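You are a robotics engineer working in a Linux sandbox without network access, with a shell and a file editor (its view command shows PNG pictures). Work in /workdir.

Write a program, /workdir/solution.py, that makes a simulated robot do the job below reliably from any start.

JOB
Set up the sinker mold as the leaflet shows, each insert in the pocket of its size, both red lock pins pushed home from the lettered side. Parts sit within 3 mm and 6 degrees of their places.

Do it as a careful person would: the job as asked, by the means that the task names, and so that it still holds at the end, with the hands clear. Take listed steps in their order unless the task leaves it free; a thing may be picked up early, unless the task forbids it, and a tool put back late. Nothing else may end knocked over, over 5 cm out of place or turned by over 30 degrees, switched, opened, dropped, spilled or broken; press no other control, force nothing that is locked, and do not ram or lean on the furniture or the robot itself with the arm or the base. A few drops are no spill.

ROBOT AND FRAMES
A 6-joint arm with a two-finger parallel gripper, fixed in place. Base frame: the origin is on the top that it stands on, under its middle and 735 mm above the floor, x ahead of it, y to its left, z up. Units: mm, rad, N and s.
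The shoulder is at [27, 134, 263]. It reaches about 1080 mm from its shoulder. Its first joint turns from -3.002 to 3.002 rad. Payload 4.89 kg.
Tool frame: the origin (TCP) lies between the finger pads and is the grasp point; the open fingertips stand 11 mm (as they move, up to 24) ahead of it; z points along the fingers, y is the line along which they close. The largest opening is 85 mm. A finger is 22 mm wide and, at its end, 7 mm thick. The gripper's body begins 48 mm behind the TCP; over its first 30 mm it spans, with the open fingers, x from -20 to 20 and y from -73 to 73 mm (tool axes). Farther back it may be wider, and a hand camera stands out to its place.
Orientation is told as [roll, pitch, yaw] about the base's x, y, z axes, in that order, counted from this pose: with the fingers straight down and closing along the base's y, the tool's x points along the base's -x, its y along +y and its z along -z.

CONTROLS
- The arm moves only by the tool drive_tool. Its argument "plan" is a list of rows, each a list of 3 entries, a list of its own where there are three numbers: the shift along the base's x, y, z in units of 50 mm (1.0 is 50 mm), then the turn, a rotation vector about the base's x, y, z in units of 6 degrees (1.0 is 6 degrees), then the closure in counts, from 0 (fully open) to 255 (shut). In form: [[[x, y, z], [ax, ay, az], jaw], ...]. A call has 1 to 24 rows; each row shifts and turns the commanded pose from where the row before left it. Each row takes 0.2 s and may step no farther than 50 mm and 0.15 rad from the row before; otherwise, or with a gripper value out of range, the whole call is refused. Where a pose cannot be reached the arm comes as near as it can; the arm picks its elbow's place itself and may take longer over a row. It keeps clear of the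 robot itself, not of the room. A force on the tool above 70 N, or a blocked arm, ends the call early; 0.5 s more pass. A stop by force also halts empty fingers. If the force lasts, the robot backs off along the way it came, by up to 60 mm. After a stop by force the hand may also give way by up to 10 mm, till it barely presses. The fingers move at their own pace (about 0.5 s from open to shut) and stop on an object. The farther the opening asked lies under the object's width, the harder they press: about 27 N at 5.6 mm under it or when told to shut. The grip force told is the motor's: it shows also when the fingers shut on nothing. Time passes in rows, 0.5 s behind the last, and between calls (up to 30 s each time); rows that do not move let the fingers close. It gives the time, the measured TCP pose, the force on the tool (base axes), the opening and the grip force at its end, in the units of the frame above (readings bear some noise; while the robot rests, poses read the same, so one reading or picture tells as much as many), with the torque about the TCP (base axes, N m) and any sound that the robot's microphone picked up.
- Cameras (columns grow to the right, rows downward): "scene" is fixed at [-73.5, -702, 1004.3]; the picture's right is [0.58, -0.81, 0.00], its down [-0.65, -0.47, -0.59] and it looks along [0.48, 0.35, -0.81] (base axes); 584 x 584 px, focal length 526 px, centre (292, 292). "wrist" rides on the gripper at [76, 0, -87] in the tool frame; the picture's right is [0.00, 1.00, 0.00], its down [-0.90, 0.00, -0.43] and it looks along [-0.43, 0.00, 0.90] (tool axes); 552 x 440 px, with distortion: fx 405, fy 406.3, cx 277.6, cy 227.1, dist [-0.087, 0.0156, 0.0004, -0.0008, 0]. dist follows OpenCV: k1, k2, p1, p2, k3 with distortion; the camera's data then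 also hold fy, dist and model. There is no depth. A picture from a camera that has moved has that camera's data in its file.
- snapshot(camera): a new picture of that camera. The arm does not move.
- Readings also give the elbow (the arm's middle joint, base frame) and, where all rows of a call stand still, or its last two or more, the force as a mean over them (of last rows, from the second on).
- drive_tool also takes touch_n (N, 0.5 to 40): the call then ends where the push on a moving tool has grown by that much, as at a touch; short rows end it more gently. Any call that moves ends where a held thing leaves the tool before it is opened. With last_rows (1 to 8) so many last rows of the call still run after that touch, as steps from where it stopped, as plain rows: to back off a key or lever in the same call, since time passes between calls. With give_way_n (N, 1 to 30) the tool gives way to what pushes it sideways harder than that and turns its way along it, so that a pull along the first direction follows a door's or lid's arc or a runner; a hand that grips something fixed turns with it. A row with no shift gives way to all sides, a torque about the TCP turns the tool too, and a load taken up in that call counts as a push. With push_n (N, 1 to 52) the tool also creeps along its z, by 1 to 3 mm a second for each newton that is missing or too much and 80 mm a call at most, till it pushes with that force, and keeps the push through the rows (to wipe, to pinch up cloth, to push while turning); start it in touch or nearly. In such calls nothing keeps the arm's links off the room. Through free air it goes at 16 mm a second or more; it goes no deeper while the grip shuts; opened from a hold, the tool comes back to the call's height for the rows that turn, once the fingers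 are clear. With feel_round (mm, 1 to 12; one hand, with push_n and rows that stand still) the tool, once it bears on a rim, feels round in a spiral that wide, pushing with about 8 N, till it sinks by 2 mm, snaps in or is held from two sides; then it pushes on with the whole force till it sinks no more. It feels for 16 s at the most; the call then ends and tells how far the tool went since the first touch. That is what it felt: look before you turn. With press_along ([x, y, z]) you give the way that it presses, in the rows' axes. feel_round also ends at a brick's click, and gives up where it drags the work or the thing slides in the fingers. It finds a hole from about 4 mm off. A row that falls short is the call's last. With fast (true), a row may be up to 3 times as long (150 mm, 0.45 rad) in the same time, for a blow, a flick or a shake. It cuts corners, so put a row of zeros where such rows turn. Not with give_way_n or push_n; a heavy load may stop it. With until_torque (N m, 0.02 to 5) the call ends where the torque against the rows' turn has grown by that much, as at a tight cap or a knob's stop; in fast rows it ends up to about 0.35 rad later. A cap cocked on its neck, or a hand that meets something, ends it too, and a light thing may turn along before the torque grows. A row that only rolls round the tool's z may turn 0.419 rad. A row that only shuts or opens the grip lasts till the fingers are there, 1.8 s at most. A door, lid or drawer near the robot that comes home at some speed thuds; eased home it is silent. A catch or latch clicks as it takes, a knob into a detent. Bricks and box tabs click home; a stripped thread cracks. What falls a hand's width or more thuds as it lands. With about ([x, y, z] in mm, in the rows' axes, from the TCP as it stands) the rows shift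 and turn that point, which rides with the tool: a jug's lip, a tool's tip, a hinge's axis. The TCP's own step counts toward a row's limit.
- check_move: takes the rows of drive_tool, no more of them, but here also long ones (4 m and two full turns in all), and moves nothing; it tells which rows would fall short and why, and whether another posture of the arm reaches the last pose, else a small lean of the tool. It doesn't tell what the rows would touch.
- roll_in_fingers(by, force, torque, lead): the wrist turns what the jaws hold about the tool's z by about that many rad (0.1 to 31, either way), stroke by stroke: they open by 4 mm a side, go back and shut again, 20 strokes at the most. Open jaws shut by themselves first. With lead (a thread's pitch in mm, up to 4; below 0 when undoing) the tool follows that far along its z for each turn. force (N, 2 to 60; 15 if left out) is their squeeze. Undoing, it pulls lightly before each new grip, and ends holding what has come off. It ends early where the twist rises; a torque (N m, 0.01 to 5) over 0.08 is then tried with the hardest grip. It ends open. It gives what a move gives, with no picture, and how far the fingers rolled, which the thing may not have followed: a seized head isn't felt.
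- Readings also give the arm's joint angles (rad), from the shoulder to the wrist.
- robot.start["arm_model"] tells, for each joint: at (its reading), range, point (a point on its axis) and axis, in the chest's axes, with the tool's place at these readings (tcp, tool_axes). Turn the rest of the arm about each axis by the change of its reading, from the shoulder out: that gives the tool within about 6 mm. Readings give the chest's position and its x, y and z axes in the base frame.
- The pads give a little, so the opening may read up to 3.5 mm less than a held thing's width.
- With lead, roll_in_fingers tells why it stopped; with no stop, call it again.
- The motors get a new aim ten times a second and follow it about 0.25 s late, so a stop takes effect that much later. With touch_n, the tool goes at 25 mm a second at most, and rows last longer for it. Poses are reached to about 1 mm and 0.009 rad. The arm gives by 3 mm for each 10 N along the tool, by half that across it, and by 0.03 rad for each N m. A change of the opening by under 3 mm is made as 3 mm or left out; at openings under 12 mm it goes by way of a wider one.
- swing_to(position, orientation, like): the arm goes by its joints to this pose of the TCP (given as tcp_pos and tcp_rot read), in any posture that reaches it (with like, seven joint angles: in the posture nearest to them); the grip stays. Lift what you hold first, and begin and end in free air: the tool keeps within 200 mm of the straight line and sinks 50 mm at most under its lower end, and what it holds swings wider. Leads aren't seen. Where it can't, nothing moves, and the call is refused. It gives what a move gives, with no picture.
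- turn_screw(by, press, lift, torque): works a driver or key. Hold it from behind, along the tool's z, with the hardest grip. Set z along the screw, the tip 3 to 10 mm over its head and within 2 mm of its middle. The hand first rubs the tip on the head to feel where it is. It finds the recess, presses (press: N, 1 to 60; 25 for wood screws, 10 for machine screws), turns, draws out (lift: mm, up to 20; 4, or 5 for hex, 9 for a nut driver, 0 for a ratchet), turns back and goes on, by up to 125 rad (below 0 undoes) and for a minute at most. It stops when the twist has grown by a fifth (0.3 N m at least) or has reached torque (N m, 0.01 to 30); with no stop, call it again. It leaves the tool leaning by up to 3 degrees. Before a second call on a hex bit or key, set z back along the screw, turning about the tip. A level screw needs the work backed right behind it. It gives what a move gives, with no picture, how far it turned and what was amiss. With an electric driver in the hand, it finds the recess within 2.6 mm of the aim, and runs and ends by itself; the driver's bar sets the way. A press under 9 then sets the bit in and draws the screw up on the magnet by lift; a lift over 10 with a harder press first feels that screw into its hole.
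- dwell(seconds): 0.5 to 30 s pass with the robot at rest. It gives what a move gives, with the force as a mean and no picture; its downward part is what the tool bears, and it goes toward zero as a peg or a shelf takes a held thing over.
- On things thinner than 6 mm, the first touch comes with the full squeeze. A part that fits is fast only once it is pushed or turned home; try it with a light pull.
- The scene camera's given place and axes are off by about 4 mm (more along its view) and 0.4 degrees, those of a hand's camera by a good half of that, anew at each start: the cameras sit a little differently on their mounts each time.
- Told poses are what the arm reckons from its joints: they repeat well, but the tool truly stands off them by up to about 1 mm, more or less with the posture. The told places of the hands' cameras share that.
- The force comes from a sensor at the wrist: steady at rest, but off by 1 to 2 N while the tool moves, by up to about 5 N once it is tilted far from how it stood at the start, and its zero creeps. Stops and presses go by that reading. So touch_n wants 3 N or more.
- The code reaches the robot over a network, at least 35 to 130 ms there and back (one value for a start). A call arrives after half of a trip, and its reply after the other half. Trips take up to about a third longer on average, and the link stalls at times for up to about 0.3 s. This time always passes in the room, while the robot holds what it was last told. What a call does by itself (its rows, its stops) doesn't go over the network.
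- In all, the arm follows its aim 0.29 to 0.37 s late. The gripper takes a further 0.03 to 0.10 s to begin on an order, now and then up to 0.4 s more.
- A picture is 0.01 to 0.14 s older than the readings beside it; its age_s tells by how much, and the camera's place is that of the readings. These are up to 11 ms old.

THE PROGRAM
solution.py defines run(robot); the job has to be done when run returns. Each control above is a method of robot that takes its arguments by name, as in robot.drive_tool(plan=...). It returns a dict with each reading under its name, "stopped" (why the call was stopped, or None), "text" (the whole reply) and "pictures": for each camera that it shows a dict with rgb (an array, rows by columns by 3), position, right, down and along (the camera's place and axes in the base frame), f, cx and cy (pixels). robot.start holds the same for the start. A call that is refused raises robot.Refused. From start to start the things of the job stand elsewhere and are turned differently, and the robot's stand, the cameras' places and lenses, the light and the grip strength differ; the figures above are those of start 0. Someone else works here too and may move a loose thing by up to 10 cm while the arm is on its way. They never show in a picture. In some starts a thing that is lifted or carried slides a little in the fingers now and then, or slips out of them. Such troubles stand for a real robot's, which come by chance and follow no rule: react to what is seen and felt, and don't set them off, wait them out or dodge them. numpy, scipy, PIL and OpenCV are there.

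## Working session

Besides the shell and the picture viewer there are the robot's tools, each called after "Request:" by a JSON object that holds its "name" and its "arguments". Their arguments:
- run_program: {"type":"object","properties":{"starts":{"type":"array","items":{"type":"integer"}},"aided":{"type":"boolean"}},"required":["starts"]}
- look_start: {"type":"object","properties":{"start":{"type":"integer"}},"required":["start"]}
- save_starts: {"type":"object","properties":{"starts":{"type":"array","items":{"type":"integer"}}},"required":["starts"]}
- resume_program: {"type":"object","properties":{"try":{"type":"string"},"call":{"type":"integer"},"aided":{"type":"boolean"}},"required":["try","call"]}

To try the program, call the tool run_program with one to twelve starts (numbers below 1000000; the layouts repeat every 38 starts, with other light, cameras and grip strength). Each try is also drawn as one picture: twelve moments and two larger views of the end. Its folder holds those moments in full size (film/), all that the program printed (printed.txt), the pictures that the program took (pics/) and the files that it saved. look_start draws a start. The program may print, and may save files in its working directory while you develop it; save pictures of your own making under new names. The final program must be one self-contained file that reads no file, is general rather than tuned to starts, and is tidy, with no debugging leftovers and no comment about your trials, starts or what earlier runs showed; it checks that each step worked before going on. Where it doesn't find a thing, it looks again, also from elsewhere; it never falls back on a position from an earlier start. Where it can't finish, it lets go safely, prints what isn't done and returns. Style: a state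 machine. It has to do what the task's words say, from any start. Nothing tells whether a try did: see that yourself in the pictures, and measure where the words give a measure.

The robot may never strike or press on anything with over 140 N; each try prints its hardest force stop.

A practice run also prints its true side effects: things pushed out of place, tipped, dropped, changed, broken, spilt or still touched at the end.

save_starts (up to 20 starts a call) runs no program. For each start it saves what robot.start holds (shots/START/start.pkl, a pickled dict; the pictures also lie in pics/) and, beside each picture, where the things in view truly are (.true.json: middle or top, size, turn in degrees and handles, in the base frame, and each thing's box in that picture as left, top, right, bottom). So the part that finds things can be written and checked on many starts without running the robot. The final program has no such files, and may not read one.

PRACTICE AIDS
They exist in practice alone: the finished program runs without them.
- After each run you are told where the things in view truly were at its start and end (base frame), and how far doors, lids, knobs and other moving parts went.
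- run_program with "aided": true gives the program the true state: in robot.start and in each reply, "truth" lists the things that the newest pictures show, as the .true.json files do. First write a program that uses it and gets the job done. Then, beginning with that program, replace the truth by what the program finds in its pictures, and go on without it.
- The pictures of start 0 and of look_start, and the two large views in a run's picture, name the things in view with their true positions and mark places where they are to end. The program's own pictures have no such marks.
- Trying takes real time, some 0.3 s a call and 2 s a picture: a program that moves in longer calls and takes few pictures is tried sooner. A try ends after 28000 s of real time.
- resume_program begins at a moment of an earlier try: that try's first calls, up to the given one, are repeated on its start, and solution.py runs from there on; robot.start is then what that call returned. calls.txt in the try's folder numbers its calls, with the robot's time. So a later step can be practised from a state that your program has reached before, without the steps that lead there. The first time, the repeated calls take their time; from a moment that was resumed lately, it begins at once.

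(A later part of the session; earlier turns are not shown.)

```bash
cd /workdir && cat src/30_kinds.py src/25_hand.py; cat dev/t56.py; cat runs/034_start1028/calls.txt | sed -n 180,300p | cut -c1-220
```

```text
# ---------------------------------------------------------------- the things of the job

def ring(radius, z, x=0.0):
    t = np.linspace(0, 2 * math.pi, 36, endpoint=False)
    return np.c_[x + radius * np.cos(t), radius * np.sin(t), np.full(36, z)]


def patch(x, y, z, count=(7, 3)):
    return vec(*itertools.product(np.linspace(*x, count[0]), np.linspace(*y, count[1]), [z]))


def corners(shape):
    frame, half, _ = shape
    return frame(half * vec(*itertools.product((-1, 1), repeat=3)))


class Kind:
    """A thing's shape in its own frame: solids, convex point clouds for its outline, and edges on its faces.

    loops are seen from +z, as far as hollow into the solids; under are those seen from -z.
    A part is gripped across width; from above, the fingertips come down to the height grip.
    sink is how deep it stands in a hole of the kit.
    """

    def __init__(self, name, colour, shapes, clouds, loops=(), width=0.0, grip=0.0, sink=0.0, hollow=0.0, under=()):
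        self.name, self.colour, self.shapes, self.clouds, self.loops = name, colour, shapes, clouds, loops
        self.width, self.grip, self.sink, self.hollow, self.under = width, grip, sink, hollow, under
        self.points = np.vstack(clouds)
        self.probes = self.points[::6]
        self.length = self.points[:, 2].max()
        self.middle = Z * self.length / 2


def turned(name, colour, pieces, rings, **more):
    """A turned part, tip at its origin, from pieces (radius, start, end, start's chamfer, end's chamfer)."""
    shapes = [rod(r, (a, b)) for r, a, b, _, _ in pieces]
    clouds = [np.vstack([ring(r - ca, a), ring(r, a + ca), ring(r, b - cb), ring(r - cb, b)])
              for r, a, b, ca, cb in pieces]
    return Kind(name, colour, shapes, clouds, [ring(*edge) for edge in rings], 2 * pieces[-1][0], **more)


def flat(name, colour, half_x, half_y, top, holes, **more):
    """A slab with holes (x, radius) along its middle."""
    slab = box((-half_x, half_x), (-half_y, half_y), (0, top))
    loops = [corners(slab)[[1, 3, 7, 5]]] + [ring(r, top, x) for x, r in holes]
    kind = Kind(name, colour, [slab], [corners(slab)], loops, 2 * half_y, **more)
    kind.probes = patch((-half_x, half_x), (-half_y, half_y), 0, (19, 4))
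    return kind


POCKETS, POSTS, BOARD_TOP = (-60, -20, 20, 60), (-94, 94), 12.0
INSERTS = [turned(f"{size} oz insert", "brass", [(r, 0, 36, 1.2, 0.8)], [(r - 4, 36)], grip=20.5, sink=18)
           for size, r in (("1/4", 10), ("1/2", 12), ("1", 14), ("2", 16))]
LOCK_PIN = turned("lock pin", "red", [(3, 0, 40, 1.2, 0), (8, 40, 58, 1, 1.5)], [], grip=42)
CORE_PIN = turned("core pin", "copper", [(2.5, 0, 36, 1.2, 0), (6.9, 36, 58, 0.7, 2)], [], grip=39, sink=26)
CUP = turned("pouring cup", "copper", [(6, 0, 10, 1.3, 0), (11.5, 10, 30, 2.1, 0)], [(11.5, 30), (2.9, 23.8)],
             grip=13, sink=10, hollow=8, under=[ring(2.9, 0), ring(9.4, 10)])
PINS = [LOCK_PIN, CORE_PIN]
ALIKE = {"brass": INSERTS, "red": [LOCK_PIN], "copper": [CORE_PIN, CUP]}
PLATE = flat("sprue plate", "steel", 108, 22, 12, [(x, 3) for x in POCKETS] + [(x, 8.5) for x in POSTS] + [(0, 6.5)])

BLOCK = flat("mold block", "slate", 108, 30, 30, [(x, kind.width / 2 + 0.5) for x, kind in zip(POCKETS, INSERTS)])
BLOCK.shapes += [rod(8, (30, 76), x) for x in POSTS]
BLOCK.clouds += [np.vstack([ring(8, 30, x), ring(8, 74, x), ring(6, 76, x)]) for x in POSTS]
BLOCK.loops += [ring(6, 76, x) for x in POSTS]

# The board carries two pin racks, two cradles, two bars and a cup holder.
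BOARD = flat("board", "green", 280, 140, BOARD_TOP, [])
BOARD.shapes += [box((158, 257), (y - 12, y + 12), (12, 42)) for y in (-75, -15)]
BOARD.shapes += [box((x - 9, x + 9), (67, 102), (12, 27)) for x in (-200, 200)]
BOARD.shapes += [box((x - 3, x + 3), (48, 67), (12, 19)) for x in (-200, 200)]
BOARD.shapes += [box((x - 5, x + 5), (55, 115), (12, 22)) for x in (-60, 40)]
BOARD.shapes += [box((-270, -240), (65, 95), (12, 32))]
BLOCK_ON_BOARD = Pose((0, -35, BOARD_TOP))
HOLDERS = {LOCK_PIN: [Pose((x, 106, 27), basis(-Y, X)) for x in (-200, 200)],
           CORE_PIN: [Pose((x, y, 16)) for x in (180, 235) for y in (-75, -15)]}
# A core pin that slips as it is drawn may catch aslant in the mouth of its hole.
ASLANT = {CORE_PIN: [hole @ Pose(Z * CORE_PIN.sink, turn(0.35 * heading(a))) @ Pose(-Z * 6)
                     for hole in HOLDERS[CORE_PIN] for a in range(0, 360, 45)]}

# The leaflet is a sheet that leans back over its foot; its origin is the middle of the lower edge.
SHEET = Pose((0, 0, 7), turn(X * math.radians(-30)))
SHEET_SHAPES = placed(SHEET, [box((-210, 210), (0, 3), (0, 297))])
FOOT_SHAPES = [box((-210, 210), (0, 193), (0, 3)), box((-200, 200), (85, 180), (0, 150))]
LEAFLET = Kind("leaflet", "paper", SHEET_SHAPES + FOOT_SHAPES, [corners(SHEET_SHAPES[0])], width=3)

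TABLE = box((-2000, 2000), (-2000, 2000), (-100, 0))

# The robot's own body, with the margin that it keeps; the shoulder is given in the first joint's frame.
STAND = Solids([box((-120, 166), (-221, 141), (60, 115)), rod(110, (0, 70)), rod(98, (104, 348), 60),
                rod(40, (104, 1200), -80, -168)])
SHOULDER = Solids(placed(Pose(R=basis(Y, X)), [rod(94, (0, 244))]))


def head_of(kind):
    """The middle of a turned part's coloured piece, and half of that piece's length."""
    frame, half, _ = kind.shapes[-1]
    return frame.p, half[2]


class Thing:
    score = 1.0

    def __init__(self, kind, pose):
        self.kind, self.pose = kind, pose

    middle = property(lambda self: self.pose(self.kind.middle))
    head = property(lambda self: self.pose(head_of(self.kind)[0]))
    lowest = property(lambda self: self.pose(self.kind.points)[:, 2].min())
    shapes = property(lambda self: placed(self.pose, self.kind.shapes))
    tilt = property(lambda self: angle(self.pose.z, Z))


def shapes_of(things):
    return [shape for thing in things for shape in thing.shapes]


class Step:
    """One part's seat in the block's frame: it enters along -z, for depth mm, with the fingers closing along y.

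    base is the thing that it enters; part and base are looked at with the part off the seat by stand_off.
    A part that catches is twisted to and fro by twist degrees.
    """

    def __init__(self, kind, name, seat, depth, base, stand_off):
        self.kind, self.name, self.seat, self.depth = kind, name, seat, depth
        self.base, self.stand_off, self.twist = base, seat.z * depth + stand_off, 0.4 if kind is PLATE else 3.0


def leaflet_steps():
    block, plate = Thing(BLOCK, Pose()), Thing(PLATE, Pose((0, 0, 48)))
    beside, before = vec(0, -42, 14), vec(0, -9, 8)
    steps = [Step(kind, kind.name, Pose((x, 0, 12)), 18, block, beside) for kind, x in zip(INSERTS, POCKETS)]
    steps.append(Step(PLATE, PLATE.name, plate.pose, 28, block, beside))
    for number, x in enumerate(POSTS, 1):
        steps.append(Step(LOCK_PIN, f"lock pin {number}", Pose((x, 18, 64), basis(-Y, X)), 26, block, before))
    for number, x in enumerate(POCKETS, 1):
        steps.append(Step(CORE_PIN, f"core pin {number}", Pose((x, 0, 24)), 36, plate, beside))
    return steps + [Step(CUP, CUP.name, Pose((0, 0, 50)), 10, plate, beside)]


def assembly(steps):
    """The block with the parts of these steps in it, as one kind of thing."""
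    parts = [Thing(BLOCK, Pose())] + [Thing(step.kind, step.seat) for step in steps]
    clouds = [part.pose(cloud) for part in parts for cloud in part.kind.clouds]
    loops = [part.pose(loop) for part in parts for loop in part.kind.loops]
    return Kind("mold", BLOCK.colour, shapes_of(parts), clouds, loops)


# ---------------------------------------------------------------- the hand's shape

def finger_tip(gap):
    """How far the fingertips stand ahead of the TCP at this opening."""
    return math.sqrt(56.8 ** 2 - (gap / 2 - 5.44) ** 2) - 32.6


def finger_shapes(gap):
    """The fingers and their links as boxes in the tool's frame."""
    tip, inner = finger_tip(gap), gap / 2
    shapes = []
    for side in (-1, 1):
        shapes.append(box((-13, 13), (side * (inner - 2), side * (inner + 10)), (tip - 38, tip + 2)))
        shapes.append(box((-9, 9), (side * inner, side * (inner + 18)), (tip - 50, tip - 8)))
        shapes.append(box((-15, 15), (side * (inner + 4), side * (inner + 27)), (tip - 60, tip - 30)))
        shapes.append(box((-20, 20), (side * (inner + 10), side * (50 + 0.6 * inner)), (-70, tip - 42)))
    return shapes


@functools.lru_cache
def hand_balls(gap):
    """The hand with its camera as balls in the tool's frame: rows of x, y, z, radius."""
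    tip, inner = finger_tip(gap), gap / 2
    half = [(x, inner + 3.5, tip - 3.5 - 7 * i, 3.5) for x in (-7.5, 0, 7.5) for i in range(5)]
    half += [(x, inner + y, tip - 0.5, 0.5) for x in (-10.5, 10.5) for y in (0.5, 6.5)]
    half += [(0, inner + 10, tip - 20, 8), (0, inner + 12, tip - 31, 11), (0, inner + 14, tip - 44, 14),
             (0, 28 + 0.6 * inner, (tip - 107) / 2, 18), (0, 44 + 0.22 * inner, -65, 20), (0, 20, -68, 20)]
    body = [(0, 0, -105, 42), (0, 0, -140, 42), (0, 0, -175, 44), (0, 0, -205, 46), (78, 0, -97, 26), (50, 0, -115, 26)]
    return np.vstack([half, vec(*half) * (1, -1, 1, 1), body])
import sys; sys.path.insert(0,'dev')
from lib import *
run='runs/034_start1026/pics/'
err=np.zeros(7)
far=[mkview(run+f'{n:03d}_wrist.png',err) for n in (19,21,23,26)]
close=[mkview(run+f'{n:03d}_wrist.png',err) for n in (28,31,33)]
print({k:v for k,v in loadpic(run+'028_wrist.png').items() if k!='rgb'})
b=find_flat(BLOCK,far,Pose((395,-347,12)),(130,130,40)); print(b.pose.p,b.pose.yaw,b.score)
ims=[draw(v,[b],sc=1) for v in close]
for k,reaches in enumerate([(14,),(10,),(8,),(5,),(3,),(2,2,2)]): pass
t=fit(b,close,(5,5,.3,.1,.1,3),reaches=(14,10,8,5,3,2,2,2),calibrate=True); print(t.pose.p,t.pose.yaw,err,support(t,close),[support(t,[v]) for v in close])
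ims+=[draw(v,[t],sc=1) for v in close]
sheet(ims,3)
180 411.8 s drive_tool
181 411.9 s snapshot
182 418.0 s drive_tool
183 420.4 s drive_tool
184 420.4 s snapshot
185 422.1 s drive_tool
186 425.1 s drive_tool
187 426.2 s drive_tool
188 430.8 s drive_tool
189 430.8 s snapshot
190 433.2 s drive_tool
191 434.6 s drive_tool
192 435.9 s drive_tool
193 439.4 s drive_tool
194 440.7 s drive_tool
195 443.5 s drive_tool
196 444.6 s drive_tool
197 445.8 s drive_tool
198 447.1 s drive_tool
199 449.7 s drive_tool
200 450.8 s drive_tool
201 453.2 s drive_tool
202 454.3 s drive_tool
203 455.8 s drive_tool
204 455.9 s snapshot
205 461.6 s drive_tool
206 463.7 s drive_tool
207 463.8 s snapshot
208 466.6 s drive_tool
209 466.6 s snapshot
210 470.4 s drive_tool
211 470.4 s snapshot
212 470.6 s snapshot
213 473.4 s drive_tool
214 473.4 s snapshot
215 476.2 s drive_tool
216 476.3 s snapshot
217 481.9 s drive_tool
218 484.6 s drive_tool
219 486.0 s drive_tool
220 487.5 s drive_tool
221 489.1 s drive_tool
222 489.1 s snapshot
223 495.2 s drive_tool
224 497.3 s drive_tool
225 497.4 s snapshot
226 500.1 s drive_tool
227 500.2 s snapshot
228 506.4 s drive_tool
229 508.9 s drive_tool
230 510.3 s drive_tool
231 512.2 s drive_tool
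232 513.8 s drive_tool
233 513.9 s snapshot
234 519.7 s drive_tool
235 521.9 s drive_tool
236 521.9 s snapshot
237 524.7 s drive_tool
238 524.8 s snapshot
239 530.6 s drive_tool
240 533.2 s drive_tool
241 534.3 s drive_tool
242 536.8 s drive_tool
243 538.4 s drive_tool
244 538.4 s snapshot
245 544.3 s drive_tool
246 546.5 s drive_tool
247 546.5 s snapshot
248 549.3 s drive_tool
249 549.3 s snapshot
250 555.4 s drive_tool
251 557.9 s drive_tool
252 559.3 s drive_tool
253 561.2 s drive_tool
254 563.0 s drive_tool
255 563.0 s snapshot
256 569.1 s drive_tool
257 571.3 s drive_tool
258 571.3 s snapshot
259 574.1 s drive_tool
260 574.2 s snapshot
261 580.1 s drive_tool
262 582.6 s drive_tool
263 584.0 s drive_tool
264 586.1 s drive_tool
265 587.6 s drive_tool
266 587.6 s snapshot
267 593.7 s drive_tool
268 595.8 s drive_tool
269 595.9 s snapshot
270 598.7 s drive_tool
271 598.8 s snapshot
272 604.7 s drive_tool
273 607.3 s drive_tool
274 608.6 s drive_tool
275 610.7 s drive_tool
276 612.4 s drive_tool
277 612.5 s snapshot
278 618.4 s drive_tool
279 620.6 s drive_tool
280 620.6 s snapshot
281 623.8 s drive_tool
282 623.9 s snapshot
283 629.9 s drive_tool
284 632.4 s drive_tool
285 633.5 s drive_tool
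286 635.5 s drive_tool
287 637.1 s drive_tool
288 642.6 s drive_tool
289 646.8 s drive_tool
290 646.8 s snapshot
291 652.5 s drive_tool
292 655.2 s drive_tool
293 656.4 s drive_tool
294 658.9 s drive_tool
295 660.3 s drive_tool
296 661.6 s drive_tool
297 663.4 s drive_tool
298 668.9 s drive_tool
299 669.0 s snapshot
300 670.0 s drive_tool
```

```bash
cd /workdir && cat src/70_plan.py src/40_view.py
```

```text
# ---------------------------------------------------------------- planning grips, places and routes

OUT_OF_REACH = -1000.0


class Load(Thing):
    """A part in the tool's frame, held across its axis, by its two ends, or jammed askew."""

    askew = False
    by_ends = property(lambda self: abs(self.pose.z[1]) > 0.7)
    width = property(lambda self: self.kind.length if self.by_ends else self.kind.width)

    @classmethod
    def gripped(cls, thing, tool):
        """The part once the pads have centred it and squared it up."""
        axis = tool.R.T @ thing.pose.z
        R = basis(axis * Y, X) if abs(axis[1]) > 0.7 else basis(axis * (1, 0, 1), Y)
        pinched = thing.kind.middle if abs(axis[1]) > 0.7 else thing.pose.local(tool(Z * 14)) * Z
        return cls(thing.kind, Pose(tool.local(thing.pose(pinched)) * (1, 0, 1) - R @ pinched, R))


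class Grip:
    """A way to take a part, which measures span between the open fingers. The hand comes in against way."""

    def __init__(self, thing, tool, cost, span=None):
        self.tool, self.cost, self.load = tool, cost, Load.gripped(thing, tool)
        self.span, self.opening, self.way = span or self.load.width, None, Z

    hover = property(lambda self: self.above(max(42, 92 - self.tool.p[2])))

    def above(self, height):
        return self.tool + self.way * height / self.way[2]

    def is_like(self, other):
        a, b = self.tool, other.tool
        return np.linalg.norm(a.p - b.p) < 12 and angle(a.z, b.z) < 7 and abs(a.y @ b.y) > 0.9


def plate_grips(thing):
    pose, tip = thing.pose, finger_tip(PLATE.width)
    for sign, x, height in itertools.product((1, -1), range(-36, 37, 6), (-5, 2)):
        yield Grip(thing, Pose(pose((x, 0, height + tip)), basis(-pose.z, sign * pose.y)), abs(x) * 0.7 + height)


def end_grips(thing):
    """Grips on the two ends of a part that lies along something, the hand set off and leant away from it."""
    axis, kind = thing.pose.z, thing.kind
    for sign, aside, lean in itertools.product((1, -1), (0, 4, -4, 7, -7), (0, 20, -20, 35, -35, 45, -45)):
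        R = turn(axis * math.radians(lean)) @ basis(-basis(axis, Z)[:, 1], sign * axis)
        dip = min(kind.width / 2 - 2, 8) - min(abs(lean), 35) / 5
        tool = Pose(thing.middle + R @ (aside, 0, dip - finger_tip(kind.length)), R)
        yield Grip(thing, tool, 25 + abs(aside) + abs(lean) / 5)


def turned_grips(thing, board_yaw):
    """Grips across a turned part. pitch is the angle between the fingers and its axis, 0 from the head's end."""
    kind, axis, tip = thing.kind, thing.pose.z, finger_tip(thing.kind.width)
    head, lying = head_of(kind)[0][2], 40 < thing.tilt < 140
    if lying:
        sides = [Z]
        pitches = {45: 0, 60: 2, 70: 8, 90: 18} if kind is LOCK_PIN else {30: 3, 45: 0, 60: 5, 90: 0, 135: 0}
        yield from end_grips(thing)
    else:
        sides = [heading(board_yaw + a) for a in range(0, 360, 15)]
        pitches = {0: 0, 15: 3, 30: 5, 45: 8, 110: 0, 135: 0}
    for side, pitch, sign in itertools.product(sides, pitches, (1, -1)):
        side, sin, cos = basis(axis, side)[:, 1], math.sin(math.radians(pitch)), math.cos(math.radians(pitch))
        R = basis(-cos * axis - sin * side, sign * np.cross(axis, side))
        lean = angle(R[:, 2], -Z)
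        if lean > 63:
            continue
        if pitch == 0:
            yield Grip(thing, Pose(thing.pose(Z * (kind.grip + tip)), R), 0)
            continue
        # The pad's leading corner goes past the axis by dip, level with the place along.
        corner = R[:, 2] * tip - R[:, 0] * np.sign(R[:, 0] @ side) * 11 * min(abs(90 - pitch) / 40, 1)
        if pitch >= 90:
            along = head + 5 * (kind is LOCK_PIN) if pitch == 90 else kind.length - 2 - 22 * sin
        else:
            along = max(head, (38 if kind in PINS else 5) + 22 * sin) if lying else kind.grip + 22 * sin
        for dip in {min(kind.width / 2 - 2, 11) if lying else 11, 11}:
            tool = Pose(thing.pose(Z * along) - dip * side - corner, R)
            yield Grip(thing, tool, pitches[pitch] + 0.1 * lean + 11 - dip)


def skew_grips(thing):
    """Grips from any side, to fetch a turned part out of a tight corner."""
    kind, tip = thing.kind, finger_tip(thing.kind.width)
    points = thing.pose(np.vstack([kind.points, np.outer(np.linspace(0, kind.length, 15), Z)]))
    for yaw, lean, aside in itertools.product(range(0, 360, 15), (0, 25, -25, 45, -45, 60, -60), (0, 7, -7)):
        tool = tool_pose(thing.head, yaw, lean)
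        if kind in PINS and abs(tool.y @ thing.pose.z) > 0.65:
            continue
        x, y, _ = tool.local(points).T
        across = y[np.abs(x) < 25]
        tool += tool.R @ (aside, (across.max() + across.min()) / 2, 8 - abs(aside) / 2 - tip)
        lowest = tool(vec((-11, 0, tip), (11, 0, tip)))[:, 2].min()
        tool += Z * max(thing.lowest + 2 - lowest, 0)
        yield Grip(thing, tool, np.ptp(across) - kind.width + 2 * abs(aside), np.ptp(across))


def resting_poses(kind, board, lying):
    """Poses in which a part may be set down on the board, with the fingers closing along their y."""
    if kind is PLATE:
        return [board @ Pose.level((-10, 85, 22), yaw) for yaw in (0, 180)]
    lie = Pose((0, -head_of(kind)[0][2], kind.width / 2), basis(Y, X))
    ways = [lie, lie @ Pose.level((0, 0, 0), 180)] if lying else [Pose()]
    places = itertools.product(range(-240, 141, 38), range(-110, 111, 37), range(0, 360, 45), ways)
    return [board @ Pose.level((x, y, BOARD_TOP), yaw) @ way for x, y, yaw, way in places]


def cheapest_first(options, extra_cost):
    """Yields (cost, item) options in the order of cost plus extra_cost(item), leaving out those where that is None."""
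    heap = [(cost, False, number, item) for number, (cost, item) in enumerate(options)]
    heapq.heapify(heap)
    while heap:
        cost, complete, number, item = heapq.heappop(heap)
        if complete:
            yield item
        elif (extra := extra_cost(item)) is not None:
            heapq.heappush(heap, (cost + extra, True, number, item))


class Planner:
    """Judges poses of the tool among a set of obstacles."""

    def __init__(self, arm, shapes, leeway=0.0):
        self.arm, self.joints, self.leeway = arm, arm.joints, leeway
        self.shapes, self.solids = shapes, Solids(shapes + [TABLE])

    def room(self, tool, gap, load=None):
        """The least free room round load, hand and wrist at a pose; OUT_OF_REACH if the arm cannot take it."""
        (angles, wrist), hand = self.joints.solve(tool), hand_balls(round(gap, 1))
        probes = (tool @ load.pose)(load.kind.probes) if load else np.zeros((0, 3))
        balls = np.vstack([np.c_[probes, np.zeros(len(probes))], np.c_[tool(hand[:, :3]), hand[:, 3]], wrist])
        return self.solids.clearance(balls) if self.joints.leeway(angles, balls) > self.leeway else OUT_OF_REACH

    def effort(self, tool):
        """A small cost for turning the wrist far and for nearing its singular pose."""
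        here, there = self.joints.solve(self.arm.aim)[0], self.joints.solve(tool)[0]
        return abs(there[5] - here[5]) + 3 * (there[4] - math.pi / 2) ** 2

    def descent_cost(self, tool, gap, least=1.0, way=Z):
        """The cost of coming down to a pose, higher in a tight place; None if it cannot be done."""
        if self.room(tool, gap) < least:
            return None
        room = min(self.room(tool + way * distance, gap) for distance in (7, 18, 35, 60))
        return None if room < least else 2 * max(8 - room, 0) + self.effort(tool)

    def grip_cost(self, grip, least):
        """Also picks the grip's opening and way: a narrow one, or along the fingers, where the usual has no room."""
        if self.room(grip.tool, grip.load.width) < least:
            return None
        for (extra, cost), slant in itertools.product(((16, 0), (8, 6)), (False, True)):
            grip.opening, grip.way = grip.span + extra, -grip.tool.z if slant else Z
            tight = self.descent_cost(grip.tool, grip.opening, least, grip.way)
            if tight is not None:
                return cost + 5 * slant + tight
        return None

    def seating(self, load, block, step):
        """The tool's pose that has the load home, its tip in the camera's view; None if this hold allows none."""
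        def cost(tool):
            tight = self.descent_cost(tool, load.width + 8, least=0)
            return tight if tight is None else tight + 5 * (block.local(tool.p)[0] * (tool.x @ block.x) < -30)

        if load.by_ends or load.askew or load.kind is not PLATE and load.pose.p[0] < -12:
            return None
        spins = range(0, 360, 180 if load.kind in (PLATE, LOCK_PIN) else 30)
        options = [(min(spin % 180, -spin % 180), block @ step.seat @ Pose.level((0, 0, 0), spin) @ load.pose.inverse())
                   for spin in spins]
        return next(cheapest_first([option for option in options if angle(option[1].z, -Z) < 56], cost), None)

    def rests(self, load, board, lying):
        """Poses of the tool that rest the load on a free place of the board, the best first."""
        def cost(tool):
            middle = (tool @ load.pose)(load.kind.middle)
            free = self.solids.distance(np.c_[ring(22, 0)[::4, :2] + middle[:2], np.full(9, 38)]).min()
            if load.kind is not PLATE and free < 18 or self.room(tool + Z * 4, load.width, load) < 2:
                return None
            tight = self.descent_cost(tool, load.width + 16)
            return tight if tight is None else tight + 26 - min(free, 26)

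        tools = [pose @ load.pose.inverse() for pose in resting_poses(load.kind, board, lying)]
        options = [(np.linalg.norm(tool.p - board((-60, -60, 0))) / 40 + 20 * drop, tool + Z * drop)
                   for tool in tools if angle(tool.z, -Z) < 65 for drop in ((0, 6) if lying else (0,))]
        return cheapest_first(options, cost)

    def hop(self, start, goal, gap, load):
        """The stops of a move up, across and down, no higher than need be; None if there is no such way."""
        def at(height):
            return [Pose(np.r_[stop.p[:2], height], stop.R) for stop in (start, goal)]

        low = max(start.p[2], goal.p[2])
        if np.linalg.norm((goal.p - start.p)[:2]) < 12 and np.linalg.norm(rotvec_of(goal.R @ start.R.T)) < 0.2:
            return at(low) + [goal]
        for height in np.arange(low, 640, 12):
            above_start, above_goal = at(height)
            if all(self.room(pose, gap, load) > 11 for pose in self.joints.between(above_goal, above_start, 14)):
                upright = self.joints.between(start, above_start, 25) + self.joints.between(goal, above_goal, 25)
                reached = all(self.room(pose, gap) > OUT_OF_REACH for pose in upright)
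                return [above_start, above_goal, goal] if reached else None
        return None

    def departure(self, gap):
        """The pose to rise from: the present one, drawn back along the fingers if the robot's body overhangs it."""
        aim = self.arm.aim
        for back in (0, 20, 40, 60, 80):
            pose = aim - aim.z * back
            if all(self.room(pose + Z * rise, gap) > OUT_OF_REACH for rise in np.arange(10, 160 - pose.p[2], 20)):
                return pose
        return aim

    def route(self, goal, gap, load, hub):
        """Hops to the goal, by way of the hub if it cannot be done at once; None if there is no way."""
        airspace = Planner(self.arm, self.shapes + [(TABLE[0] + Z * 44, *TABLE[1:])], leeway=-6)
        if hop := airspace.hop(self.arm.aim, goal, gap, load):
            return [hop]
        start = self.departure(gap)
        for between in ([], [hub], [Pose(hub.p, start.R), hub], [hub, Pose(hub.p, goal.R)],
                        [Pose(hub.p, start.R), hub, Pose(hub.p, goal.R)]):
            stops = [start] + between + [goal]
            hops = list(itertools.takewhile(bool, (airspace.hop(a, b, gap, load) for a, b in zip(stops, stops[1:]))))
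            if len(hops) > len(between):
                return [[start]] + hops
        return None

    def viewpoints(self, point, height, yaws, gap, load=None, back=0.0):
        """Poses from which the camera sees a point, the TCP height above it and back short of it; the best first."""
        def cost(tool):
            hidden = self.solids.hide(np.r_[point[:2], 50 + point[2] / 2][None], tool((76, 0, -87)))[0]
            return 30 * hidden if self.room(tool, gap, load) > 14 else None

        options = []
        for (rank, yaw), lean, more in itertools.product(enumerate(yaws), (0, 18, -18, 36), (0, 45, 110)):
            tool = tool_pose(point, yaw, lean)
            options.append((2 * rank + 0.25 * abs(lean) + 0.08 * more, tool + tool.x * back - tool.z * (height + more)))
        return cheapest_first(options, cost)


# ---------------------------------------------------------------- pictures and edge fitting

def ramp(value, zero, one):
    return np.clip((value - zero) / (one - zero), 0, 1)


def spaced(loop, spacing, start=0.0):
    """Points at even steps round a closed loop."""
    loop = np.vstack([loop, loop[:1]])
    along = np.r_[0, np.cumsum(np.linalg.norm(np.diff(loop, axis=0), axis=1))]
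    steps = np.arange(spacing / 2, max(along[-1], spacing), spacing) + start
    return np.transpose([np.interp(steps, along, column) for column in loop.T])


def colour_masks(rgb):
    """For each colour of the job: how well each pixel matches it, from 0 to 1."""
    red, green, blue = np.log(rgb + 6).transpose(2, 0, 1)
    warm, yellow, light = red - green, green - blue, rgb[..., 1]
    hue = np.degrees(np.arctan2(yellow, warm))
    grey = ramp(np.hypot(warm, yellow), 0.3, 0.16)
    return {"brass": ramp(yellow - 1.1 * warm, 0.33, 0.55) * ramp(warm, 0.04, 0.11),
            "copper": ramp(hue, 58, 49) * ramp(hue, 15, 28) * ramp(warm, 0.12, 0.25),
            "red": ramp(hue, 28, 18) * ramp(warm, 0.3, 0.5),
            "green": ramp(warm, 0.1, 0.02) * ramp(yellow, 0.1, 0.22),
            "slate": grey * ramp(light, 160, 110),
            "steel": grey * ramp(light, 50, 90),
            "paper": grey * ramp(light, 90, 170)}


class View:
    """A picture with its camera. error holds the camera's shift (mm), turn and zoom (hundredths).

    gains even out the light's colour and strength before colours are told apart.
    For the hand's camera, mount is the tool's pose in the camera's frame and gap the fingers' opening.
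    """

    def __init__(self, picture, error, gains=1.0, mount=None, gap=None):
        self.rgb = cv2.GaussianBlur(np.asarray(picture["rgb"], np.float32), (0, 0), 0.7)
        self.told = Pose(picture["position"], np.c_[picture["right"], picture["down"], picture["along"]])
        self.focal = vec(picture["f"], picture.get("fy", picture["f"]))
        self.centre = vec(picture["cx"], picture["cy"])
        self.dist = np.array(picture.get("dist", np.zeros(5)), float)
        self.error, self.masks, self.least_crossing = error, colour_masks(self.rgb * gains), 0.0
        self.tool = mount and self.told @ mount
        self.hand = placed(self.tool, finger_shapes(gap)) if mount else []
        self.free = np.ones(self.rgb.shape[:2], np.float32)
        for shape in self.hand:
            cv2.fillConvexPoly(self.free, cv2.convexHull(self.project(corners(shape)).astype(np.int32)), 0)

    @property
    def camera(self):
        return self.told @ Pose(self.error[:3], turn(self.error[3:6] / 100))

    def edge_maps(self):
        """For eight directions: how clear an edge with that normal lies at or next to each pixel."""
        across, down = (cv2.Sobel(self.rgb, cv2.CV_32F, dx, 1 - dx, scale=0.19) for dx in (1, 0))
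        maps = [np.linalg.norm(across * math.cos(a) + down * math.sin(a), axis=2) for a in np.arange(8) * math.pi / 8]
        light = 25 + self.rgb.max(axis=2)
        return np.array([cv2.GaussianBlur(ramp((maps[i] - maps[i - 4]) / light, 0.015, 0.1), (0, 0), 1.0)
                         for i in range(8)])

    def tinted(self, gains):
        """The same view under other gains."""
        view = copy.copy(self)
        view.masks = colour_masks(self.rgb * gains)
        return view

    def ends_only(self):
        """The same view, blind to edges that run up and down the picture."""
        view = copy.copy(self)
        view.least_crossing = 0.5
        return view

    def project(self, points):
        q = self.camera.local(points)
        depth = np.maximum(q[:, 2], 1.0)
        x, y = np.clip(q[:, 0] / depth, -1.5, 1.5), np.clip(q[:, 1] / depth, -1.5, 1.5)
        k1, k2, p1, p2, k3 = self.dist
        rr = x * x + y * y
        grow = 1 + rr * (k1 + rr * (k2 + rr * k3))
        bent = np.c_[x * grow + 2 * p1 * x * y + p2 * (rr + 2 * x * x),
                     y * grow + p1 * (rr + 2 * y * y) + 2 * p2 * x * y]
        return bent * self.focal * (1 + self.error[6] / 100) + self.centre

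    def pixel(self, point):
        return self.project(point[None])[0]

    def on_level(self, pixel, z):
        """The point at height z that a pixel shows."""
        plain = (np.asarray(pixel, float) - self.centre) / self.focal / (1 + self.error[6] / 100)
        camera = self.camera
        ray = camera.R @ np.r_[cv2.undistortPoints(plain[None, None], np.eye(3), self.dist).ravel(), 1]
        return camera.p + ray * (z - camera.p[2]) / min(ray[2], -1e-3)

    def sees(self, points, shapes=(), border=4):
        pixels = self.project(points)
        seen = ((pixels > border) & (pixels < vec(*self.rgb.shape[1::-1]) - 1 - border)).all(axis=1)
        shapes = list(shapes) + self.hand
        if shapes and seen.any():
            seen[seen] = ~Solids(shapes).hide(points[seen], self.camera.p)
        return seen

    def sample(self, pixels, picture=None):
        pixels = pixels.astype(np.float32)
        return cv2.remap(self.rgb if picture is None else picture, pixels[..., 0], pixels[..., 1], cv2.INTER_LINEAR)

    def outline(self, thing, others):
        """Points on the thing's visible edges, the edges' normals in the picture, and which are silhouette."""
        kind, pose, eye = thing.kind, thing.pose, self.camera.p
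        loops = [cloud[cv2.convexHull(self.project(cloud).astype(np.float32), returnPoints=False).ravel()]
                 for cloud in map(pose, kind.clouds)]
        loops += map(pose, kind.loops) if angle(pose.z, eye - pose(Z * kind.length)) < 80 else ()
        loops += map(pose, kind.under) if angle(-pose.z, eye - pose.p) < 80 else ()
        spacing = max(1.2, np.ptp(kind.points) / 80)
        points, ahead = (np.vstack([spaced(loop, spacing, start) for loop in loops]) for start in (0, 0.2))
        rim = np.arange(len(points)) < sum(len(spaced(loop, spacing)) for loop in loops[:len(kind.clouds)])
        way = self.project(ahead) - self.project(points)
        normals = way[:, ::-1] * (1, -1) / (np.linalg.norm(way, axis=1, keepdims=True) + 1e-9)
        seen = self.sees(points + np.outer(~rim, unit(eye - thing.middle) * kind.hollow), list(others) + thing.shapes)
        seen &= np.abs(normals[:, 1]) >= self.least_crossing
        return points[seen], normals[seen], rim[seen]

    def edges(self, pixels, normals, reach):
        """Along each normal: the offset of the clearest edge within reach, and how clear it is (0 to 1)."""
        steps = np.arange(-round(reach) - 1.5, round(reach) + 1.6, 0.5)
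        line, aside = pixels[:, None] + normals[:, None] * steps[:, None], normals[:, None, ::-1] * (0.75, -0.75)
        left, right = self.sample(line + aside), self.sample(line - aside)
        colours = (left + right) / 2
        change = np.linalg.norm(colours[:, 3:] - colours[:, :-3], axis=2)
        askew = np.linalg.norm(left - right, axis=2)[:, 2:-3]
        light = 25 + 0.5 * (colours[:, 4:-1] + colours[:, 1:-4]).max(axis=2)
        steps = steps[1:-4] + 0.75
        before, here, after = change[:, :-2], change[:, 1:-1], change[:, 2:]
        peak = (here >= before) & (here >= after)
        merit = peak * (here - 1.5 * askew) / light / (1 + (steps / reach) ** 2)
        rows, best = np.arange(len(pixels)), merit.argmax(axis=1)
        before, here, after = before[rows, best], here[rows, best], after[rows, best]
        between = np.clip(0.25 * (before - after) / np.minimum(before - 2 * here + after, -1e-6), -0.5, 0.5)
        return steps[best] + between, ramp(merit[rows, best], 0.005, 0.05)


def support(thing, views, others=()):
    """The share of the thing's visible edges that the pictures bear out, and the number of points tested."""
    marks = [np.zeros(0)]
    for view in views:
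        points, normals, rim = view.outline(thing, others)
        if len(points):
            offset, clear = view.edges(view.project(points), normals, 2)
            slopes = np.c_[normals, rim]
            weighted = slopes.T * clear / (1 + offset ** 2)
            shift = np.linalg.solve(weighted @ slopes + 4 * np.eye(3), weighted @ offset)
            shift = shift.clip((-2, -2, -0.6), (2, 2, 0.6))
            marks.append(clear * np.exp(-(offset - slopes @ shift) ** 2 / 1.5))
    marks = np.concatenate(marks)
    return marks.sum() / max(len(marks), 20), len(marks)


def fit(thing, views, slack, others=(), axes=np.eye(3), reaches=(8, 5, 3, 2, 2), calibrate=False):
    """The thing moved till its edges lie on those of the pictures.

    slack tells how far it may well be off, along (mm) and about (degrees) the given axes.
    Light makes a silhouette look a little thin or thick, so that much is not taken for distance.
    With calibrate, the error of the views' camera is fitted too.
    """
    slack = np.r_[slack[:3], np.radians(slack[3:]), 0.5, [2, 2, 4, 0.5, 0.5, 0.5, 0.1] if calibrate else []]
    total = np.r_[np.zeros(7), views[0].error if calibrate else []]
    for reach in reaches:
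        slopes, offsets, weights = [np.zeros((0, len(slack)))], [[]], [[]]
        for view in views:
            points, normals, rim = view.outline(thing, others)
            if not len(points):
                continue
            pixels = view.project(points)
            offset, clear = view.edges(pixels, normals, reach)
            slope = np.transpose([((view.project(points + 0.1 * axis) - pixels) * normals).sum(axis=1) / 0.1
                                  for axis in axes.T])
            columns = [slope, np.cross((points - thing.middle) @ axes, slope), rim[:, None]]
            for i in range(7 * calibrate):
                view.error[i] += 0.05
                columns.append(((view.project(points) - pixels) * normals).sum(axis=1, keepdims=True) / 0.05)
                view.error[i] -= 0.05
            slopes.append(np.hstack(columns))
            offsets.append(offset)
            weights.append(clear)
        slopes, offsets, weights = np.vstack(slopes), np.concatenate(offsets), np.concatenate(weights)
        step = np.zeros(len(slack))
        for scale in (reach, reach / 2, reach / 4, reach / 4):
            weighted = slopes.T * (0.5 * weights / (1 + ((offsets - slopes @ step) / scale) ** 2))
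            step = np.linalg.solve(weighted @ slopes + np.diag(slack ** -2.0), weighted @ offsets - total / slack ** 2)
        step[6] = 0
        total += step
        R = turn(axes @ step[3:6]) @ thing.pose.R
        thing = Thing(thing.kind, Pose(thing.middle + axes @ step[:3] - R @ thing.kind.middle, R))
        if calibrate:
            views[0].error += step[7:]
    return thing
```

```bash
cd /workdir && cp -r src dev/old/src034 && cat dev/ed.py dev/replay.py dev/lib.py | head -220; cat src/10_geometry.py
```

```text
def sub(f,a,b,n=1):
    f='/workdir/src/'+f if '/' not in f else f
    s=open(f).read(); assert s.count(a)>=1,(f,a); assert n==0 or s.count(a)==n,(f,a,s.count(a)); open(f,'w').write(s.replace(a,b))
def cut(f,start,end,new):
    """replace from start up to (not including) end"""
    f='/workdir/src/'+f
    s=open(f).read(); i=s.index(start); j=s.index(end,i) if end else len(s); open(f,'w').write(s[:i]+new+s[j:])
"""Replays a run's first pictures (to the end of the survey). usage: replay.py old|new [gain r g b] runs..."""
import sys,glob,json,pickle,cv2,numpy as np,math,re
from scipy.spatial.transform import Rotation
def load(which):
    G={}; src=open('/workdir/dev/old/final_a.py').read() if which=='old' else ''.join(l for f in sorted(glob.glob('/workdir/src/*.py')) for l in open(f) if not l.rstrip().endswith('# DEV'))
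    exec(compile(src,which,'exec'),G); return G
def pic(p,g=1):
    j=json.load(open(p[:-4]+'.json')); j['rgb']=np.clip(cv2.imread(p)[:,:,::-1]*(g if 'wrist' in p else 1)+(np.random.normal(0,1.8,(440,552,3)) if 'wrist' in p and np.mean(g)<.7 else 0),0,255).astype(np.uint8); return j
class R:
    class Refused(Exception): pass
    def __init__(r,run,G,g):
        s=int(run.split('start')[1]); r.G=G; r.g=g
        r.start=pickle.load(open(f'shots/{s%38}/start.pkl','rb'))
        r.P=[p for p in sorted(glob.glob(run+'/pics/*.png')) if '/000_' not in p]
        if s==1008: r.P=r.P[:1]+r.P[4:]
        r.tool=G['Pose'](r.start['tcp_pos'],Rotation.from_euler('xyz',r.start['tcp_rot']).as_matrix()@G['DOWN'])
        r.dev='log.txt' in ' '.join(glob.glob(run+'/*'))
    def snapshot(r,camera): return dict(pictures={camera:pic(r.P.pop(0),r.g)})
    def drive_tool(r,plan,**k):
        for sh,ro,jaw in plan: r.tool=r.tool.nudged(np.r_[np.array(sh)*50,np.array(ro)*math.radians(6)])
        if jaw==255 and r.dev: r.P.pop(0)
        return dict(tcp_pos=r.tool.p,tcp_rot=Rotation.from_matrix(r.tool.R@r.G['DOWN']).as_euler('xyz'),finger_gap=max(85.2-jaw/3,2),ft_force=[0,0,0],stopped=None,text='')
def upto(run,G,g=1):
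    r=R(run,G,g); j=G['Job'](r); st=j.find_board; n=0
    while st.__name__!='next_step' and n<9:
        j.visits[st.__name__]+=1; st=st(); n+=1
    return j,r,n
if __name__=='__main__':
    np.set_printoptions(precision=2,suppress=True,linewidth=200)
    G=load(sys.argv[1]); a=sys.argv[2:]; g=1
    if a[0]=='gain': g=np.array(a[1:4],float); a=a[4:]
    for run in a:
        j,r,n=upto(run,G,g)
        short=lambda k:{'sprue plate':'PL','lock pin':'L','core pin':'C','pouring cup':'CUP'}.get(k.name,k.name.split()[0])
        print(run[9:],n,getattr(j,'gains',''),' '.join(f"{short(t.kind)}:{t.score:.2f}" for t in sorted(j.loose,key=lambda t:(t.kind.name,-t.score))),flush=True)
import glob, json, os, sys, time
_src=''.join(open(f).read() for f in sorted(glob.glob('/workdir/src/*.py')))
_src+=open('/workdir/dev/devhead.py').read()
exec(compile(_src,'solution','exec'),globals())
np.set_printoptions(precision=2,suppress=True,linewidth=170)
CAM=Pose((76,0,-87),np.array([[0,1,0],[-.9026,0,-.4304],[-.4304,0,.9026]]).T)
def loadpic(p):
    j=json.load(open(p[:-4]+'.json')); j['rgb']=cv2.imread(p)[:,:,::-1].copy(); return j
def mkview(p,error,gap=85):
    j=loadpic(p); tool=Pose(j['position'],np.c_[j['right'],j['down'],j['along']])@CAM.inverse()
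    v=View(j,error,1.0,CAM.inverse() if 'wrist' in p else None,gap); v.path=p
    return v
def draw(v,things,others=(),sc=2,crop=None,gamma=0.75,hand=False):
    im=cv2.imread(v.path); im=(255*(im/255.)**gamma).astype(np.uint8); im=cv2.resize(im,None,fx=sc,fy=sc,interpolation=cv2.INTER_CUBIC)
    for t in things:
        P,_,_=v.outline(t,list(others)+[s for o in things if o is not t for s in o.shapes])
        for u in v.project(P): cv2.circle(im,tuple(np.round((u+.5)*sc-.5).astype(int)),1,(255,0,255) ,-1)
    if hand:
        for s in v.hand:
            h=cv2.convexHull(v.project(corners(s)).astype(np.float32)); cv2.polylines(im,[np.round(h*sc).astype(np.int32)],True,(0,255,255),1)
    if crop is not None:
        if isinstance(crop,int):
            c=v.project(things[0].middle[None])[0]; crop=(c[0]-crop,c[1]-crop,c[0]+crop,c[1]+crop)
        x0,y0,x1,y1=[max(0,int(a*sc)) for a in crop]; im=im[y0:y1,x0:x1]
    return im
def sheet(ims,n,out='view/a.png'):
    H=max(i.shape[0] for i in ims); W=max(i.shape[1] for i in ims)
    ims=[cv2.copyMakeBorder(i,0,H-i.shape[0],0,W-i.shape[1],0) for i in ims]
    while len(ims)%n: ims.append(np.zeros_like(ims[0]))
    cv2.imwrite(out,np.vstack([np.hstack(ims[i:i+n]) for i in range(0,len(ims),n)]))
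def run010(s):
    L=json.load(open(f'runs/010_start{s}/log.json')); P=sorted(glob.glob(f'runs/010_start{s}/pics/*_wrist.png'))[1:]
    err=np.zeros(7); T={}
    for l,p in zip(L,P):
        l['view']=mkview(p,err)
        for t in l['truth']: T.setdefault(t['name'],[]).append(t)
    return L,T,err
def marks(v,t,others=(),sc=4,half=50):
    c=v.project(t.middle[None])[0]; M=np.array([[sc,0,(half-c[0])*sc],[0,sc,(half-c[1])*sc]])
    im=cv2.imread(v.path); im=(255*(im/255.)**.8).astype(np.uint8); im=cv2.warpAffine(im,M,(2*half*sc,2*half*sc),flags=cv2.INTER_CUBIC)
    P,n,_=v.outline(t,others)
    if len(P):
        uv=v.project(P); o,cl=v.edges(uv,n,2)
        for u,oo,k in zip(uv,o,cl): cv2.circle(im,tuple(np.round(M@[*u,1]).astype(int)),1,(0,255,0) if k>.7 and abs(oo)<.7 else (0,0,255) if k<.4 else (255,0,255) if abs(oo)>=.7 else (0,255,255),-1)
    return im
def picof(run,n):
    calls=[int(l.split()[0]) for l in open(f'runs/{run}/calls.txt') if 'snapshot' in l]
    return [p for p in sorted(glob.glob(f'runs/{run}/pics/*.png')) if '/000_' not in p][calls.index(n)]


# ---------------------------------------------------------------- geometry

X, Y, Z = np.eye(3)
DOWN = np.diag([-1.0, 1.0, -1.0])


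def vec(*values):
    return np.array(values, float)


def unit(v):
    return v / max(np.linalg.norm(v), 1e-9)


def turn(rotvec):
    return cv2.Rodrigues(np.asarray(rotvec, float))[0]


def rotvec_of(R):
    return Rotation.from_matrix(R).as_rotvec()


def angle(a, b):
    """Angle between two directions, in degrees."""
    return math.degrees(math.acos(np.clip(unit(a) @ unit(b), -1, 1)))


def swing(a, b):
    """Rotation vector of the shortest turn from direction a to direction b."""
    axis = np.cross(a, b)
    if np.linalg.norm(axis) < 1e-6:
        axis = np.cross(a, Y if abs(unit(a)[1]) < 0.9 else X)
    return unit(axis) * math.radians(angle(a, b))


def heading(degrees):
    return vec(math.cos(math.radians(degrees)), math.sin(math.radians(degrees)), 0)


def basis(z, y):
    """The axes with this z, and with y as near to the given one as can be."""
    x = unit(np.cross(y, z))
    return np.c_[x, np.cross(unit(z), x), unit(z)]


class Pose:
    """A rigid frame: origin p and axes R (columns), in its parent's frame."""

    def __init__(self, p=(0, 0, 0), R=np.eye(3)):
        self.p, self.R = np.array(p, float), np.array(R, float)

    @classmethod
    def level(cls, p, degrees):
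        return cls(p, turn(Z * math.radians(degrees)))

    @classmethod
    def along(cls, p, axis):
        return cls(p, turn(swing(Z, axis)))

    x = property(lambda self: self.R[:, 0])
    y = property(lambda self: self.R[:, 1])
    z = property(lambda self: self.R[:, 2])
    yaw = property(lambda self: math.degrees(math.atan2(self.R[1, 0], self.R[0, 0])))

    def __call__(self, points):
        return np.asarray(points, float) @ self.R.T + self.p

    def local(self, points):
        return (np.asarray(points, float) - self.p) @ self.R

    def __matmul__(self, other):
        return Pose(self(other.p), self.R @ other.R)

    def __add__(self, shift):
        return Pose(self.p + shift, self.R)

    def __sub__(self, shift):
        return Pose(self.p - shift, self.R)

    def inverse(self):
        return Pose(-self.p @ self.R, self.R.T)

    def nudged(self, step):
        """Shifted by step[:3] and turned about its origin by step[3:], in the parent's axes."""
        return Pose(self.p + step[:3], turn(step[3:]) @ self.R)


def tool_pose(p, yaw, lean=0.0):
    """The tool at p, its camera facing the heading yaw, its fingers leant forward by lean (degrees)."""
    return Pose(p, turn(Z * math.radians(yaw)) @ turn(-Y * math.radians(lean)) @ DOWN)
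```

```bash
cd /workdir && ls runs/034_start1028/ runs/034_start1028/pics | head -60; cat runs/034_start1028/printed.txt; ls runs
```

```text
runs/034_start1028/:
calls.txt
film
film.png
pics
printed.txt
solution.py

runs/034_start1028/pics:
000_scene.json
000_scene.png
000_wrist.json
000_wrist.png
001_scene.json
001_scene.png
004_wrist.json
004_wrist.png
016_wrist.json
016_wrist.png
019_wrist.json
019_wrist.png
021_wrist.json
021_wrist.png
023_wrist.json
023_wrist.png
026_wrist.json
026_wrist.png
028_wrist.json
028_wrist.png
031_wrist.json
031_wrist.png
033_wrist.json
033_wrist.png
036_wrist.json
036_wrist.png
044_wrist.json
044_wrist.png
053_wrist.json
053_wrist.png
056_wrist.json
056_wrist.png
062_wrist.json
062_wrist.png
076_wrist.json
076_wrist.png
080_wrist.json
080_wrist.png
084_wrist.json
084_wrist.png
087_wrist.json
087_wrist.png
097_wrist.json
097_wrist.png
099_wrist.json
099_wrist.png
103_wrist.json
103_wrist.png
105_wrist.json
105_wrist.png
118_wrist.json
The 1 oz insert slipped out of the fingers.
Not done (no headway in check_seat): lock pin 2, core pin 1, core pin 2, core pin 3, core pin 4, pouring cup.
002_start1
004_start1
005_start1
006_start1
007_start1
008_start1
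009_start2
010_start12
010_start17
010_start18
010_start19
010_start22
010_start23
010_start26
010_start28
010_start29
010_start33
010_start5
010_start6
011_start1
012_start1
013_start1
014_start1
015_start1
015_start5
016_start0
016_start1
016_start18
016_start19
016_start23
016_start28
016_start33
016_start4
017_start1
018_start18
018_start23
018_start33
018_start4
019_start38
019_start43
019_start44
019_start50
019_start56
019_start57
019_start60
019_start63
019_start66
019_start67
019_start68
019_start70
020_start40
020_start41
020_start45
020_start47
020_start48
020_start49
020_start51
020_start52
020_start53
020_start63
020_start67
021_start51
022_start100
022_start102
022_start103
022_start107
022_start51
022_start52
022_start63
022_start84
022_start92
022_start93
022_start96
022_start97
023_start110
023_start111
023_start112
023_start113
023_start76
023_start77
023_start80
023_start82
024_start80
025_start111
025_start80
025_start82
025_start85
025_start88
025_start93
026_start80
027_start1001
027_start1002
027_start1003
027_start1004
027_start1005
027_start1006
027_start1007
027_start1008
027_start1009
027_start1010
027_start1011
027_start1012
031_start1003
031_start1013
031_start1014
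031_start1015
031_start1016
031_start1017
031_start1018
031_start2009
031_start2016
031_start2040
031_start2049
031_start2051
032_start1016
032_start2040
033_start1016
033_start104
033_start2040
033_start3001
033_start3002
033_start3003
033_start3004
033_start3014
033_start3021
033_start3031
034_start1019
034_start1020
034_start1021
034_start1022
034_start1023
034_start1024
034_start1025
034_start1026
034_start1027
034_start1028
034_start1029
034_start1030
```

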